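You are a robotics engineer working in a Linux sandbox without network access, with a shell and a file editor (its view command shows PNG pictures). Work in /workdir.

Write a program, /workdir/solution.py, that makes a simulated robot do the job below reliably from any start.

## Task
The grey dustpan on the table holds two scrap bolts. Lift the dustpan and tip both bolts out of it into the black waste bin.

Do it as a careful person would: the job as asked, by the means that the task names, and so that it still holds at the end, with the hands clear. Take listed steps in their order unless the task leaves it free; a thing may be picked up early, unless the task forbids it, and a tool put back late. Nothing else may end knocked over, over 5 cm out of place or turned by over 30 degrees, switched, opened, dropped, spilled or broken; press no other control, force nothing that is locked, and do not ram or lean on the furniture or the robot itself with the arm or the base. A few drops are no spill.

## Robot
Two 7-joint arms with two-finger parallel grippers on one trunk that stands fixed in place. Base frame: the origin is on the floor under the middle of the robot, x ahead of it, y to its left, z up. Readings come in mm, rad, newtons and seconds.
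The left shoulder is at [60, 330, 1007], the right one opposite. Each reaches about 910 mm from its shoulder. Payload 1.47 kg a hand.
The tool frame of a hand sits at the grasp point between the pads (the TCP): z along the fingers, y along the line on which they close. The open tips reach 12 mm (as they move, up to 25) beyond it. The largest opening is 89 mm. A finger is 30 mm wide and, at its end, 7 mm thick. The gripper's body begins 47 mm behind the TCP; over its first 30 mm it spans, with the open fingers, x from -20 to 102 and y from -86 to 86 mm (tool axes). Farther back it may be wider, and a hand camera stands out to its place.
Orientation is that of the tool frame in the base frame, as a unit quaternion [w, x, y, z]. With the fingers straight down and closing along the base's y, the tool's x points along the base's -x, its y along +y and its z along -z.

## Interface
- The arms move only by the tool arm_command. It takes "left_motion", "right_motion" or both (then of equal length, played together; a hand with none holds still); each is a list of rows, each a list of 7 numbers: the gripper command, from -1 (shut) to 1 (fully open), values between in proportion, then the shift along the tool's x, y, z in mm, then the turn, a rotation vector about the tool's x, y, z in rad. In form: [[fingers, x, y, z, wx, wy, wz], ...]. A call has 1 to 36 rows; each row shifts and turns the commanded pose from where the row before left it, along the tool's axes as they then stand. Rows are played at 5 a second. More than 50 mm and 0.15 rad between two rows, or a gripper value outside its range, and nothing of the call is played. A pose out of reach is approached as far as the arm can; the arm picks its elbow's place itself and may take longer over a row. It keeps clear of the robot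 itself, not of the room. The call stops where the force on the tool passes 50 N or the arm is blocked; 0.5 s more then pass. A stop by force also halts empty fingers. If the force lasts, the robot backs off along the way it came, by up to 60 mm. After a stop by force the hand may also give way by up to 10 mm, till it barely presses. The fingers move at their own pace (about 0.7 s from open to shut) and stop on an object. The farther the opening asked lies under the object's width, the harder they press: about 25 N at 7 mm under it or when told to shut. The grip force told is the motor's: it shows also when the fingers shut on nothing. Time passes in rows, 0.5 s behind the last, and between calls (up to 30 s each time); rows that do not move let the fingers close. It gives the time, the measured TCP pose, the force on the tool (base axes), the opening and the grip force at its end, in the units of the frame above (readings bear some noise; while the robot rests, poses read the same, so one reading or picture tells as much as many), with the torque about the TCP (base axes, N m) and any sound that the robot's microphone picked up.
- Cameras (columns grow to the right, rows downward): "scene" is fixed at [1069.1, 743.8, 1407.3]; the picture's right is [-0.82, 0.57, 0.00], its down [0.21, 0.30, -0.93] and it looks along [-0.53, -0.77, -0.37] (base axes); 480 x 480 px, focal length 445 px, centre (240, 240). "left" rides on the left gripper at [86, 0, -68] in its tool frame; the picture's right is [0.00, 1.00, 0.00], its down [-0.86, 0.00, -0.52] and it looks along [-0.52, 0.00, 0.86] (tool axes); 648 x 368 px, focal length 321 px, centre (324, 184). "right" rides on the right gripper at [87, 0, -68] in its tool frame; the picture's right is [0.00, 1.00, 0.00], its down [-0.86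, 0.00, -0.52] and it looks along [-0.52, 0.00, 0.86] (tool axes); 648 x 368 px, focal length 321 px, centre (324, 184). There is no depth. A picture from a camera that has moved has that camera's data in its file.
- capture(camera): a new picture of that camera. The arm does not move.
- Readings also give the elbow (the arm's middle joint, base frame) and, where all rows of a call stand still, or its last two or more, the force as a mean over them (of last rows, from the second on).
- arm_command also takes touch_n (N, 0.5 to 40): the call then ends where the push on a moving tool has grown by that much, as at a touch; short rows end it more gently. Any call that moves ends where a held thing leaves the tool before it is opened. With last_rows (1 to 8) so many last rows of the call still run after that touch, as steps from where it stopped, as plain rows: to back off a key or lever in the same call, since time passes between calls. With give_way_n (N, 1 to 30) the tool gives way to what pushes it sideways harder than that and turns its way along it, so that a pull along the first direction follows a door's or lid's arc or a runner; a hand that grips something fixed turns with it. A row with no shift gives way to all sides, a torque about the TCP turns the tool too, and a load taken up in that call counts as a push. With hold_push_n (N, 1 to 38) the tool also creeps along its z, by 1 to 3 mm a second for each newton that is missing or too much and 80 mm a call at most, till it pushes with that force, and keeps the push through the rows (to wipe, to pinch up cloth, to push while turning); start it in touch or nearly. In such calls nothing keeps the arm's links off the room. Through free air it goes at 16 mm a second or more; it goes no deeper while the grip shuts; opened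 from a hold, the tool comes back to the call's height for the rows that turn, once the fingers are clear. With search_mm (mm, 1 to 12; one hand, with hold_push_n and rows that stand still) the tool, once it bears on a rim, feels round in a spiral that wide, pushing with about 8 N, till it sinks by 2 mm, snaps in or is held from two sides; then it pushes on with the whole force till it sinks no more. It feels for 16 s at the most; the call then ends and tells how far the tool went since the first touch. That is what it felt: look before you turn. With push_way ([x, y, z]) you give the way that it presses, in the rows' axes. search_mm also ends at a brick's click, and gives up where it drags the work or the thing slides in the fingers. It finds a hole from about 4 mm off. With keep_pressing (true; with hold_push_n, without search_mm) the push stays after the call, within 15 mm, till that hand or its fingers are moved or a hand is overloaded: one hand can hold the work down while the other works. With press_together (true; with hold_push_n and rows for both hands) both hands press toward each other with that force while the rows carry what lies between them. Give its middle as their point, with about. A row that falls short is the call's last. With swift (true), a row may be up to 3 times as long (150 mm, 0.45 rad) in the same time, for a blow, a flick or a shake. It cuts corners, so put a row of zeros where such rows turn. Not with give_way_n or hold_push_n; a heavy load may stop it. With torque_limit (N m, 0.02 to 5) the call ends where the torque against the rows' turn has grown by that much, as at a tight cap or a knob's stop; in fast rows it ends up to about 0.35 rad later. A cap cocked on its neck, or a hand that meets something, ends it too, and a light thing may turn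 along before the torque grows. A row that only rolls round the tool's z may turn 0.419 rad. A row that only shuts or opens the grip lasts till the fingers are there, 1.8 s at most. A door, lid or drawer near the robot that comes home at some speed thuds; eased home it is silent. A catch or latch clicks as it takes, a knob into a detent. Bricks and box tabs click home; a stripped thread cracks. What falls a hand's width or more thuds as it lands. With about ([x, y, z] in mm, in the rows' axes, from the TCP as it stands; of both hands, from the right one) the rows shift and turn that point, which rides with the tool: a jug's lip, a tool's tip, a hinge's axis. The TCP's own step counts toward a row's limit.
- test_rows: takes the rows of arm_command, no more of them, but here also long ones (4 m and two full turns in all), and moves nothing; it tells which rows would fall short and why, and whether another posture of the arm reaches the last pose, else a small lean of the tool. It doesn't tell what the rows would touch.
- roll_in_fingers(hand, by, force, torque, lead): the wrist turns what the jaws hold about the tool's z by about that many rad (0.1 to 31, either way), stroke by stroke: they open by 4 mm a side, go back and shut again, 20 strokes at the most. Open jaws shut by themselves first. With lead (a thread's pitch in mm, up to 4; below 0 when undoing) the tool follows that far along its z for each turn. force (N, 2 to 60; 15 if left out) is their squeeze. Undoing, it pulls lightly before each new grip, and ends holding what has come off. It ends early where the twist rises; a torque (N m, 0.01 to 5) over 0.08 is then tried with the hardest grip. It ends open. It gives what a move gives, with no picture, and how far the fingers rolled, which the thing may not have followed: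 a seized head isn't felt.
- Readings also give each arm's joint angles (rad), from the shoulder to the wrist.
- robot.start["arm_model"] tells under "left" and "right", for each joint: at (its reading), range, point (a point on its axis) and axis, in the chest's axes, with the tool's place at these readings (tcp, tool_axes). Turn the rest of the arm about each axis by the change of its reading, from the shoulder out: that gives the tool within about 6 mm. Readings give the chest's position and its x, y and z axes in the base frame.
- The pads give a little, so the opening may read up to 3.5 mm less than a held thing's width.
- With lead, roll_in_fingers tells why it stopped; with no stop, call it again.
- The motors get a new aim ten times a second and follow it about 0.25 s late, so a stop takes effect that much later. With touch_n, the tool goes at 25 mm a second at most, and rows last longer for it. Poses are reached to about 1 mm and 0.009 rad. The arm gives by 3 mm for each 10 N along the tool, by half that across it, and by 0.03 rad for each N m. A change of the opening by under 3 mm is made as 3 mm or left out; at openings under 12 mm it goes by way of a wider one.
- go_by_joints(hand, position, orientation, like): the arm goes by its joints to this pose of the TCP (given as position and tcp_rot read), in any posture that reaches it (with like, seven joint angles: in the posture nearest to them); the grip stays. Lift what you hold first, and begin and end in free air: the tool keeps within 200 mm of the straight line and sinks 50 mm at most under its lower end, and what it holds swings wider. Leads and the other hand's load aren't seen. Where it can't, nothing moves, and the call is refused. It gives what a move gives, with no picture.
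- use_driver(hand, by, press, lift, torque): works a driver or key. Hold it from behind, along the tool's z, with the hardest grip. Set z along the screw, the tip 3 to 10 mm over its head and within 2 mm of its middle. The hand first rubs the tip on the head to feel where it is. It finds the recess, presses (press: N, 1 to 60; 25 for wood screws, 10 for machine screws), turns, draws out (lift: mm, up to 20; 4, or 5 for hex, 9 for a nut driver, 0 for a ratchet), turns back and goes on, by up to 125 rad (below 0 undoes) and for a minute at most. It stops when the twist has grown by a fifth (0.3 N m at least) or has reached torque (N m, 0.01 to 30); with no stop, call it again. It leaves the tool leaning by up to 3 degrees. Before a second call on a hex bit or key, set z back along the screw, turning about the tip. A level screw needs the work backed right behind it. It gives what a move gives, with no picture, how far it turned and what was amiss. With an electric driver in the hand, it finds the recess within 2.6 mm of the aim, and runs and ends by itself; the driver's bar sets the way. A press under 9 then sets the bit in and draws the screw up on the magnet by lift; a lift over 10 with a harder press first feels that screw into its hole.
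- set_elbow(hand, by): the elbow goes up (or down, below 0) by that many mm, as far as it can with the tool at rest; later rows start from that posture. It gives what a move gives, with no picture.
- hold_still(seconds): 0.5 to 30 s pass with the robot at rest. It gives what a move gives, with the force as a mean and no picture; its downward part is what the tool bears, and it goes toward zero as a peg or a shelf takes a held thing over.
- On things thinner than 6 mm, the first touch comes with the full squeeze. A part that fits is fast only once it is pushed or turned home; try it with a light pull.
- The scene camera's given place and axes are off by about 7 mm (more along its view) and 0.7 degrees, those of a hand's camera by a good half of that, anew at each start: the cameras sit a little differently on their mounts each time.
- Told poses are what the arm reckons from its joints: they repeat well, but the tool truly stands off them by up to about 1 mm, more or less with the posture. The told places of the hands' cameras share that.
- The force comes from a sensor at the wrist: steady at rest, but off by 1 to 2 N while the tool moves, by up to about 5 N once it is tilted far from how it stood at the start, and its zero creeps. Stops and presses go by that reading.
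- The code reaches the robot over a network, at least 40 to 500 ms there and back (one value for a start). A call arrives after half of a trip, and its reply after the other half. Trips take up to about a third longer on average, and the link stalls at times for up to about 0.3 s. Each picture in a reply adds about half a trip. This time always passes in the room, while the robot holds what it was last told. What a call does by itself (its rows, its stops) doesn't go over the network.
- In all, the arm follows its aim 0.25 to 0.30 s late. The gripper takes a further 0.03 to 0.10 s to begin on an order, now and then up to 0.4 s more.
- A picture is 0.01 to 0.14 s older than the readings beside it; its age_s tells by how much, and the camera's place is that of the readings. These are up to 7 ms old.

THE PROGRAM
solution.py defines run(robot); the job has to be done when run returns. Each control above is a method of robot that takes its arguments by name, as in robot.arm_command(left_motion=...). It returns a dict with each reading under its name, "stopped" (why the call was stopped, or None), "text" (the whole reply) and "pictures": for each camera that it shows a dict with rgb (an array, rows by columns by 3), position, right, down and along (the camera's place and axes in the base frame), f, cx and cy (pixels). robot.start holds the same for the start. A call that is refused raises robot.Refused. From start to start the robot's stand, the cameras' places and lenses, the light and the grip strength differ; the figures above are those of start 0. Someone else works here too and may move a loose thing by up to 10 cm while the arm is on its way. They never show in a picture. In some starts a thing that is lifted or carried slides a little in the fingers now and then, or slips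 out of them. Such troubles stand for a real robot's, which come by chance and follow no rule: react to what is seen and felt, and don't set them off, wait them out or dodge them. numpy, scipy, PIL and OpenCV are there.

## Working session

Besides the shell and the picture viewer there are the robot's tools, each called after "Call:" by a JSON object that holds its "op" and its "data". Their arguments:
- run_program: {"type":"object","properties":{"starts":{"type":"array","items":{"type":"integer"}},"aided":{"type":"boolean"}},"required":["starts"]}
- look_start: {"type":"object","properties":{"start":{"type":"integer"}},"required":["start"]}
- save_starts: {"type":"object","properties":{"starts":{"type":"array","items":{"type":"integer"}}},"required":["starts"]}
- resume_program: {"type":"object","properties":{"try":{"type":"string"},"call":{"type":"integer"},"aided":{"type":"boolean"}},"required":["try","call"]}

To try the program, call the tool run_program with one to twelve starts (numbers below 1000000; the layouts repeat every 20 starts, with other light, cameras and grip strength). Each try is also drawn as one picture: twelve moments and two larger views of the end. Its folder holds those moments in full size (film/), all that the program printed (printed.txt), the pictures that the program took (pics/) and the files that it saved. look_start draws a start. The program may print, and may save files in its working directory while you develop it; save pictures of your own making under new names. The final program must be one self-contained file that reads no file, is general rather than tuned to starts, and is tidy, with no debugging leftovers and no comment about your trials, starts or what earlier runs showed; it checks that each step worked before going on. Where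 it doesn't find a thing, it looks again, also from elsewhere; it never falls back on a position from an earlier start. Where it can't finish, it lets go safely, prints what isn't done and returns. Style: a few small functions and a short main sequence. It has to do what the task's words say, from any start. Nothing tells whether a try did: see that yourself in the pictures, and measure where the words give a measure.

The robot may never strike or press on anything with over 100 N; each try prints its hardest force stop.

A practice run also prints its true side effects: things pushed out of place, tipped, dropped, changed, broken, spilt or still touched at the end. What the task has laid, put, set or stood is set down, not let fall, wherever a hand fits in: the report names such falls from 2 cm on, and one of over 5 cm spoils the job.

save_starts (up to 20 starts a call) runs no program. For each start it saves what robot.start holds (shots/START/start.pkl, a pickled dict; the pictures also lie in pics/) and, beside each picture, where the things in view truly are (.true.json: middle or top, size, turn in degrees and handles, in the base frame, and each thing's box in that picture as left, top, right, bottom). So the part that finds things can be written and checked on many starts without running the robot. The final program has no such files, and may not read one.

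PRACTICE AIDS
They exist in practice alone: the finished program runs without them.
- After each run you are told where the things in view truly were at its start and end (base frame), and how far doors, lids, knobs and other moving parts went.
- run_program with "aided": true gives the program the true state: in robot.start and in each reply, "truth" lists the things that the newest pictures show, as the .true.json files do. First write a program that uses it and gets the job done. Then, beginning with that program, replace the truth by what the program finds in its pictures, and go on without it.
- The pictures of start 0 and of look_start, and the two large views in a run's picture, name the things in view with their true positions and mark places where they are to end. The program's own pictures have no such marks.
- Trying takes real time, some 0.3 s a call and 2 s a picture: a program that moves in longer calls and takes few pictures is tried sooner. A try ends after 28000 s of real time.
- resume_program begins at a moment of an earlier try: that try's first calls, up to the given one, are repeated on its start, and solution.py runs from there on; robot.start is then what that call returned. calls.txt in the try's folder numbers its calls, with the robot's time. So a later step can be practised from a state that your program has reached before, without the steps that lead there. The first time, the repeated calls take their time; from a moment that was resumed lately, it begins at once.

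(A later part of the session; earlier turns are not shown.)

View /workdir/runs/020_start2011/film.png

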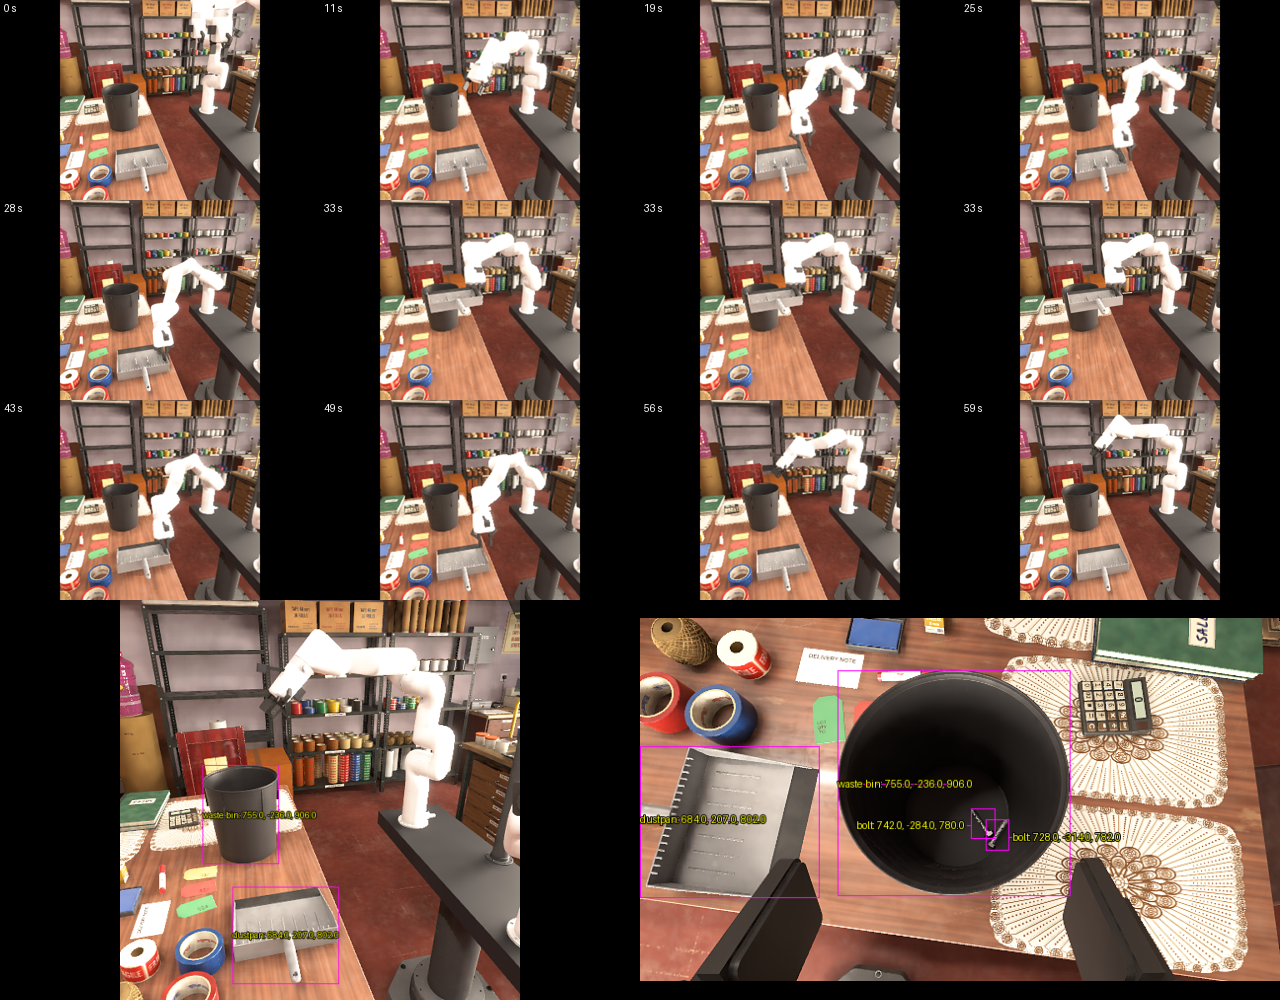

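Call:
{"op": "run_program", "data": {"starts": [31412,52713,7714,90215,123416,654317,4818,77719,350020,888821,16022,470123]}}

```text
start 31412: the program ran to its end; ended at 57 s after 39 calls; force stops 0; side effects: none; picture: runs/021_start31412/film.png
truly, at the start (base frame, mm): dustpan middle [640.0, 258.0, 802.0], turned -90.0 degrees; waste bin middle [705.0, -186.0, 906.0], turned -90.0 degrees; bolt middle [670.0, 220.0, 782.0], turned -90.0 degrees; bolt middle [610.0, 220.0, 782.0], turned -90.0 degrees
truly, at the end (base frame, mm): dustpan middle [632.0, 253.0, 802.0], turned -91.0 degrees; waste bin middle [707.0, -185.0, 906.0], turned -90.0 degrees; bolt middle [776.0, -187.0, 780.0], turned 50.0 degrees; bolt middle [724.0, -149.0, 782.0], turned -117.0 degrees
Done: the bolts are in the bin, the dustpan is back.

start 52713: the program ran to its end; ended at 59 s after 39 calls; force stops 0; side effects: none; picture: runs/021_start52713/film.png
truly, at the start (base frame, mm): dustpan middle [690.0, 258.0, 802.0], turned -90.0 degrees; waste bin middle [755.0, -186.0, 906.0], turned -90.0 degrees; bolt middle [720.0, 220.0, 782.0], turned -90.0 degrees; bolt middle [660.0, 220.0, 782.0], turned -90.0 degrees
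truly, at the end (base frame, mm): dustpan middle [687.0, 258.0, 802.0], turned -89.0 degrees; waste bin middle [755.0, -187.0, 906.0], turned -90.0 degrees; bolt middle [768.0, -241.0, 781.0], turned 95.0 degrees; bolt middle [759.0, -120.0, 780.0], turned 36.0 degrees
Done: the bolts are in the bin, the dustpan is back.

start 7714: the program ran to its end; ended at 55 s after 39 calls; force stops 0; side effects: none; picture: runs/021_start7714/film.png
truly, at the start (base frame, mm): dustpan middle [690.0, 208.0, 802.0], turned -90.0 degrees; waste bin middle [755.0, -236.0, 906.0], turned -90.0 degrees; bolt middle [720.0, 170.0, 782.0], turned -90.0 degrees; bolt middle [660.0, 170.0, 782.0], turned -90.0 degrees
truly, at the end (base frame, mm): dustpan middle [686.0, 209.0, 802.0], turned -89.0 degrees; waste bin middle [755.0, -236.0, 906.0], turned -90.0 degrees; bolt middle [736.0, -300.0, 780.0], turned 44.0 degrees; bolt middle [708.0, -261.0, 780.0], turned -4.0 degrees
Done: the bolts are in the bin, the dustpan is back.

start 90215: the program ran to its end; ended at 83 s after 58 calls; force stops 0; side effects: none; picture: runs/021_start90215/film.png
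truly, at the start (base frame, mm): dustpan middle [640.0, 258.0, 802.0], turned -90.0 degrees; waste bin middle [705.0, -186.0, 906.0], turned -90.0 degrees; bolt middle [670.0, 220.0, 782.0], turned -90.0 degrees; bolt middle [610.0, 220.0, 782.0], turned -90.0 degrees
truly, at the end (base frame, mm): dustpan middle [633.0, 267.0, 802.0], turned -89.0 degrees; waste bin middle [705.0, -186.0, 906.0], turned -90.0 degrees; bolt middle [668.0, -161.0, 782.0], turned 169.0 degrees; bolt middle [661.0, -189.0, 780.0], turned -156.0 degrees
Setback: the pan did not come up with the fingers
Setback: the pan slipped out of the fingers
Done: the bolts are in the bin, the dustpan is back.

start 123416: the program ran to its end; ended at 114 s after 82 calls; force stops 0; side effects: none; picture: runs/021_start123416/film.png
truly, at the start (base frame, mm): dustpan middle [690.0, 258.0, 802.0], turned -90.0 degrees; waste bin middle [755.0, -186.0, 906.0], turned -90.0 degrees; bolt middle [720.0, 220.0, 782.0], turned -90.0 degrees; bolt middle [660.0, 220.0, 782.0], turned -90.0 degrees
truly, at the end (base frame, mm): dustpan middle [690.0, 258.0, 802.0], turned -90.0 degrees; waste bin middle [753.0, -188.0, 906.0], turned -91.0 degrees; bolt middle [762.0, -169.0, 780.0], turned 81.0 degrees; bolt middle [793.0, -262.0, 783.0], turned 14.0 degrees
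Setback: the pan slipped out of the fingers
Setback: the pan slipped out of the fingers
Done: the bolts are in the bin, the dustpan is back.

start 654317: the program ran to its end; ended at 75 s after 39 calls; force stops 0; side effects: none; picture: runs/021_start654317/film.png
truly, at the start (base frame, mm): dustpan middle [690.0, 208.0, 802.0], turned -90.0 degrees; waste bin middle [755.0, -236.0, 906.0], turned -90.0 degrees; bolt middle [720.0, 170.0, 782.0], turned -90.0 degrees; bolt middle [660.0, 170.0, 782.0], turned -90.0 degrees
truly, at the end (base frame, mm): dustpan middle [684.0, 207.0, 802.0], turned -90.0 degrees; waste bin middle [758.0, -236.0, 906.0], turned -89.0 degrees; bolt middle [790.0, -237.0, 780.0], turned 10.0 degrees; bolt middle [729.0, -194.0, 780.0], turned -137.0 degrees
Done: the bolts are in the bin, the dustpan is back.

start 4818: the program ran to its end; ended at 62 s after 39 calls; force stops 0; side effects: none; picture: runs/021_start4818/film.png
truly, at the start (base frame, mm): dustpan middle [690.0, 258.0, 802.0], turned -90.0 degrees; waste bin middle [755.0, -186.0, 906.0], turned -90.0 degrees; bolt middle [720.0, 220.0, 782.0], turned -90.0 degrees; bolt middle [660.0, 220.0, 782.0], turned -90.0 degrees
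truly, at the end (base frame, mm): dustpan middle [684.0, 258.0, 802.0], turned -90.0 degrees; waste bin middle [756.0, -187.0, 906.0], turned -90.0 degrees; bolt middle [741.0, -253.0, 782.0], turned 22.0 degrees; bolt middle [804.0, -183.0, 783.0], turned -156.0 degrees
Done: the bolts are in the bin, the dustpan is back.

start 77719: the program ran to its end; ended at 89 s after 67 calls; force stops 0; side effects: none; picture: runs/021_start77719/film.png
truly, at the start (base frame, mm): dustpan middle [690.0, 208.0, 802.0], turned -90.0 degrees; waste bin middle [755.0, -236.0, 906.0], turned -90.0 degrees; bolt middle [720.0, 170.0, 782.0], turned -90.0 degrees; bolt middle [660.0, 170.0, 782.0], turned -90.0 degrees
truly, at the end (base frame, mm): dustpan middle [693.0, 216.0, 802.0], turned -89.0 degrees; waste bin middle [755.0, -236.0, 906.0], turned -90.0 degrees; bolt middle [813.0, -269.0, 782.0], turned 101.0 degrees; bolt middle [821.0, -242.0, 782.0], turned 130.0 degrees
Setback: the pan slipped out of the fingers
Setback: the pan did not come to rest on the table
Done: the bolts are in the bin, the dustpan is back.

start 350020: the program ran to its end; ended at 132 s after 86 calls; force stops 0; side effects: none; picture: runs/021_start350020/film.png
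truly, at the start (base frame, mm): dustpan middle [640.0, 258.0, 802.0], turned -90.0 degrees; waste bin middle [705.0, -186.0, 906.0], turned -90.0 degrees; bolt middle [670.0, 220.0, 782.0], turned -90.0 degrees; bolt middle [610.0, 220.0, 782.0], turned -90.0 degrees
truly, at the end (base frame, mm): dustpan middle [637.0, 256.0, 802.0], turned -90.0 degrees; waste bin middle [705.0, -186.0, 906.0], turned -90.0 degrees; bolt middle [762.0, -146.0, 781.0], turned -89.0 degrees; bolt middle [743.0, -208.0, 780.0], turned 2.0 degrees
Setback: the pan did not come up with the fingers
Done: the bolts are in the bin, the dustpan is back.

start 888821: the program ran to its end; ended at 64 s after 39 calls; force stops 0; side effects: none; picture: runs/021_start888821/film.png
truly, at the start (base frame, mm): dustpan middle [690.0, 258.0, 802.0], turned -90.0 degrees; waste bin middle [755.0, -186.0, 906.0], turned -90.0 degrees; bolt middle [720.0, 220.0, 782.0], turned -90.0 degrees; bolt middle [660.0, 220.0, 782.0], turned -90.0 degrees
truly, at the end (base frame, mm): dustpan middle [692.0, 256.0, 802.0], turned -90.0 degrees; waste bin middle [753.0, -187.0, 906.0], turned -91.0 degrees; bolt middle [713.0, -242.0, 783.0], turned 173.0 degrees; bolt middle [697.0, -133.0, 783.0], turned -144.0 degrees
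Done: the bolts are in the bin, the dustpan is back.

start 16022: the program ran to its end; ended at 68 s after 39 calls; force stops 0; side effects: none; picture: runs/021_start16022/film.png
truly, at the start (base frame, mm): dustpan middle [690.0, 208.0, 802.0], turned -90.0 degrees; waste bin middle [755.0, -236.0, 906.0], turned -90.0 degrees; bolt middle [720.0, 170.0, 782.0], turned -90.0 degrees; bolt middle [660.0, 170.0, 782.0], turned -90.0 degrees
truly, at the end (base frame, mm): dustpan middle [690.0, 207.0, 802.0], turned -90.0 degrees; waste bin middle [764.0, -232.0, 906.0], turned -90.0 degrees; bolt middle [753.0, -259.0, 780.0], turned -4.0 degrees; bolt middle [777.0, -162.0, 781.0], turned 143.0 degrees
Done: the bolts are in the bin, the dustpan is back.

start 470123: the program ran to its end; ended at 134 s after 102 calls; force stops 0; side effects: none; picture: runs/021_start470123/film.png
truly, at the start (base frame, mm): dustpan middle [640.0, 258.0, 802.0], turned -90.0 degrees; waste bin middle [705.0, -186.0, 906.0], turned -90.0 degrees; bolt middle [670.0, 220.0, 782.0], turned -90.0 degrees; bolt middle [610.0, 220.0, 782.0], turned -90.0 degrees
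truly, at the end (base frame, mm): dustpan middle [641.0, 256.0, 802.0], turned -90.0 degrees; waste bin middle [706.0, -186.0, 906.0], turned -90.0 degrees; bolt middle [746.0, -196.0, 780.0], turned -40.0 degrees; bolt middle [698.0, -234.0, 782.0], turned 169.0 degrees
Setback: the pan slipped out of the fingers
Setback: the pan slipped out of the fingers
Setback: the pan slipped out of the fingers
Done: the bolts are in the bin, the dustpan is back.
```

```bash
cd /workdir; cat runs/021_start77719/calls.txt | tail -32 | tr '\n' ';'; ls runs/021_start77719/pics | grep png | tr '\n' ' '; ls runs/021_start77719/film
```

```text
36 47.0 s capture;37 52.7 s arm_command;38 53.5 s arm_command;39 55.2 s arm_command;40 55.3 s capture;41 55.4 s capture;42 55.6 s capture;43 55.8 s test_rows;44 56.9 s arm_command;45 57.0 s capture;46 60.2 s arm_command;47 60.3 s capture;48 60.5 s capture;49 60.6 s capture;50 64.4 s arm_command;51 69.3 s arm_command;52 69.4 s capture;53 71.5 s arm_command;54 71.6 s capture;55 73.6 s arm_command;56 73.7 s capture;57 75.7 s arm_command;58 75.8 s capture;59 78.4 s arm_command;60 80.2 s arm_command;61 82.3 s arm_command;62 82.4 s capture;63 82.5 s capture;64 85.7 s arm_command;65 85.8 s capture;66 86.0 s capture;67 88.5 s arm_command;000_left.png 000_right.png 000_scene.png 002_right.png 003_left.png 006_right.png 007_left.png 009_right.png 010_left.png 014_right.png 019_right.png 020_left.png 021_scene.png 024_right.png 030_right.png 031_left.png 034_right.png 035_left.png 037_right.png 038_left.png 042_right.png 047_right.png 048_left.png 049_scene.png 052_right.png 054_right.png 055_left.png 056_scene.png 060_right.png 062_right.png 064_right.png 067_right.png 072_right.png 073_left.png 075_right.png 076_left.png 00_0s.png
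01_10s.png
02_24s.png
03_28s.png
04_34s.png
05_47s.png
06_53s.png
07_61s.png
08_69s.png
09_76s.png
10_88s.png
11_89s.png
```

View /workdir/runs/021_start77719/film.png

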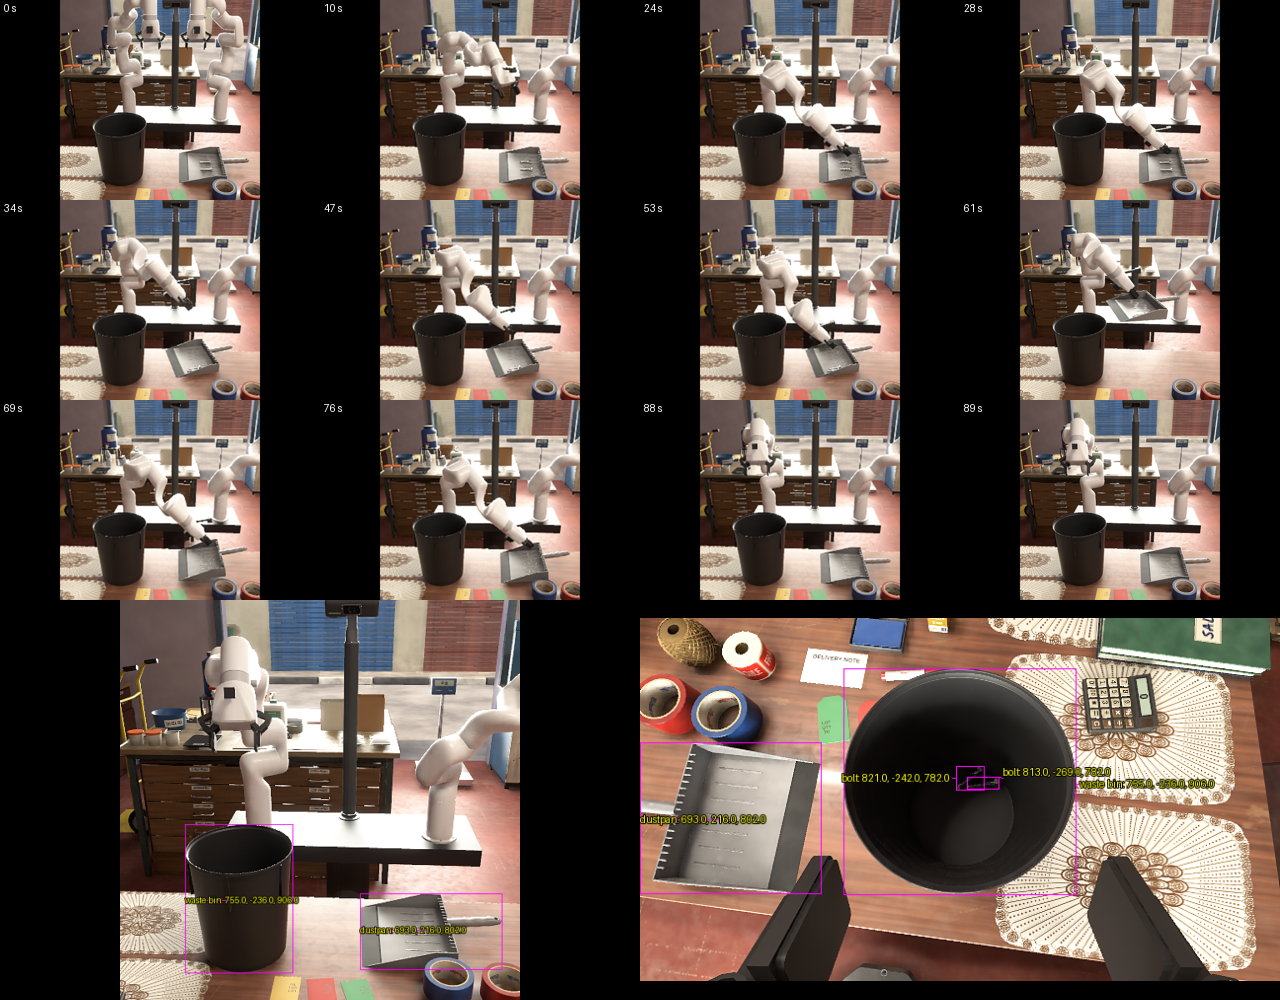

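```bash
cd /workdir && md5sum solution.py dev/core.py && python3 -m py_compile solution.py && echo compiled && wc -l solution.py && grep -n -i -E "truth|open\(|pickle|imwrite|\.save\(|debug" solution.py; sed -n 1,30p solution.py
```

```text
8825a3d1611f9afbf0b43cdabc8d1e14  solution.py
8825a3d1611f9afbf0b43cdabc8d1e14  dev/core.py
compiled
628 solution.py
"""Tips the bolts out of the dustpan into the waste bin and puts the dustpan back.

The right hand pinches the pan's side wall and pours over the lip; the left hand only watches.
Lengths are in mm, angles in degrees, and poses are 4 x 4 matrices.
"""
import cv2
import numpy as np
from numpy.linalg import inv, norm
from scipy.optimize import least_squares, minimize
from scipy.spatial.transform import Rotation

# The pan's frame: origin under the middle of the lip, x out of the mouth, z up.
PAN_HALF, PAN_DEPTH, WALL_TOP, WALL_KINK, LIP_STRIP = 122.5, 215.0, 50.0, 170.0, 45.0
PAN_MIDDLE, PAN_HEEL = np.array([-PAN_DEPTH / 2, 0, 0]), np.array([-185.0, 0, 20])
PAN_BODY = np.array([[x, side * PAN_HALF, z] for side in (-1, 1) for x, z in
                     ((0, 1), (-WALL_KINK, WALL_TOP), (-PAN_DEPTH, WALL_TOP), (-PAN_DEPTH, 1))])
HANDLE_ROOT, HANDLE_END, HANDLE_HALF = np.array([-235.0, 0, 45]), np.array([-325.0, 0, 54]), 11.0
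PINCH = np.array([-145.0, -121, 34])  # the TCP on the right wall, its tips just over the pan's floor

# The bin's frame: origin under its middle.
BIN_RIM, BIN_FOOT, BIN_HEIGHT = 118.0, 92.0, 272.0
RING = np.array([[np.cos(a), np.sin(a), 0] for a in np.linspace(0, 2 * np.pi, 48, endpoint=False)])
BIN_BODY = np.vstack([RING * BIN_FOOT, RING * BIN_RIM + [0, 0, BIN_HEIGHT]])

BOLTS, ATTEMPTS = 2, 8
OPEN, AJAR, SHUT = 1.0, -0.1, -1.0
SHOULDER, UP = np.array([60.0, -330, 1007]), np.array([0.0, 0, 1])
AHEAD, HEIGHTS = np.array([700.0, 0, 0]), np.arange(680, 881, 50)  # where the search for things begins
VIEWPOINTS = np.array([(0, 0, 0), (-60, 200, 0), (-60, -200, 0), (100, 0, 0), (-100, -400, 0)])
CAMERA_SLACK, NEAR_SLACK = 6.0, (30, 30, 10, 5)
```

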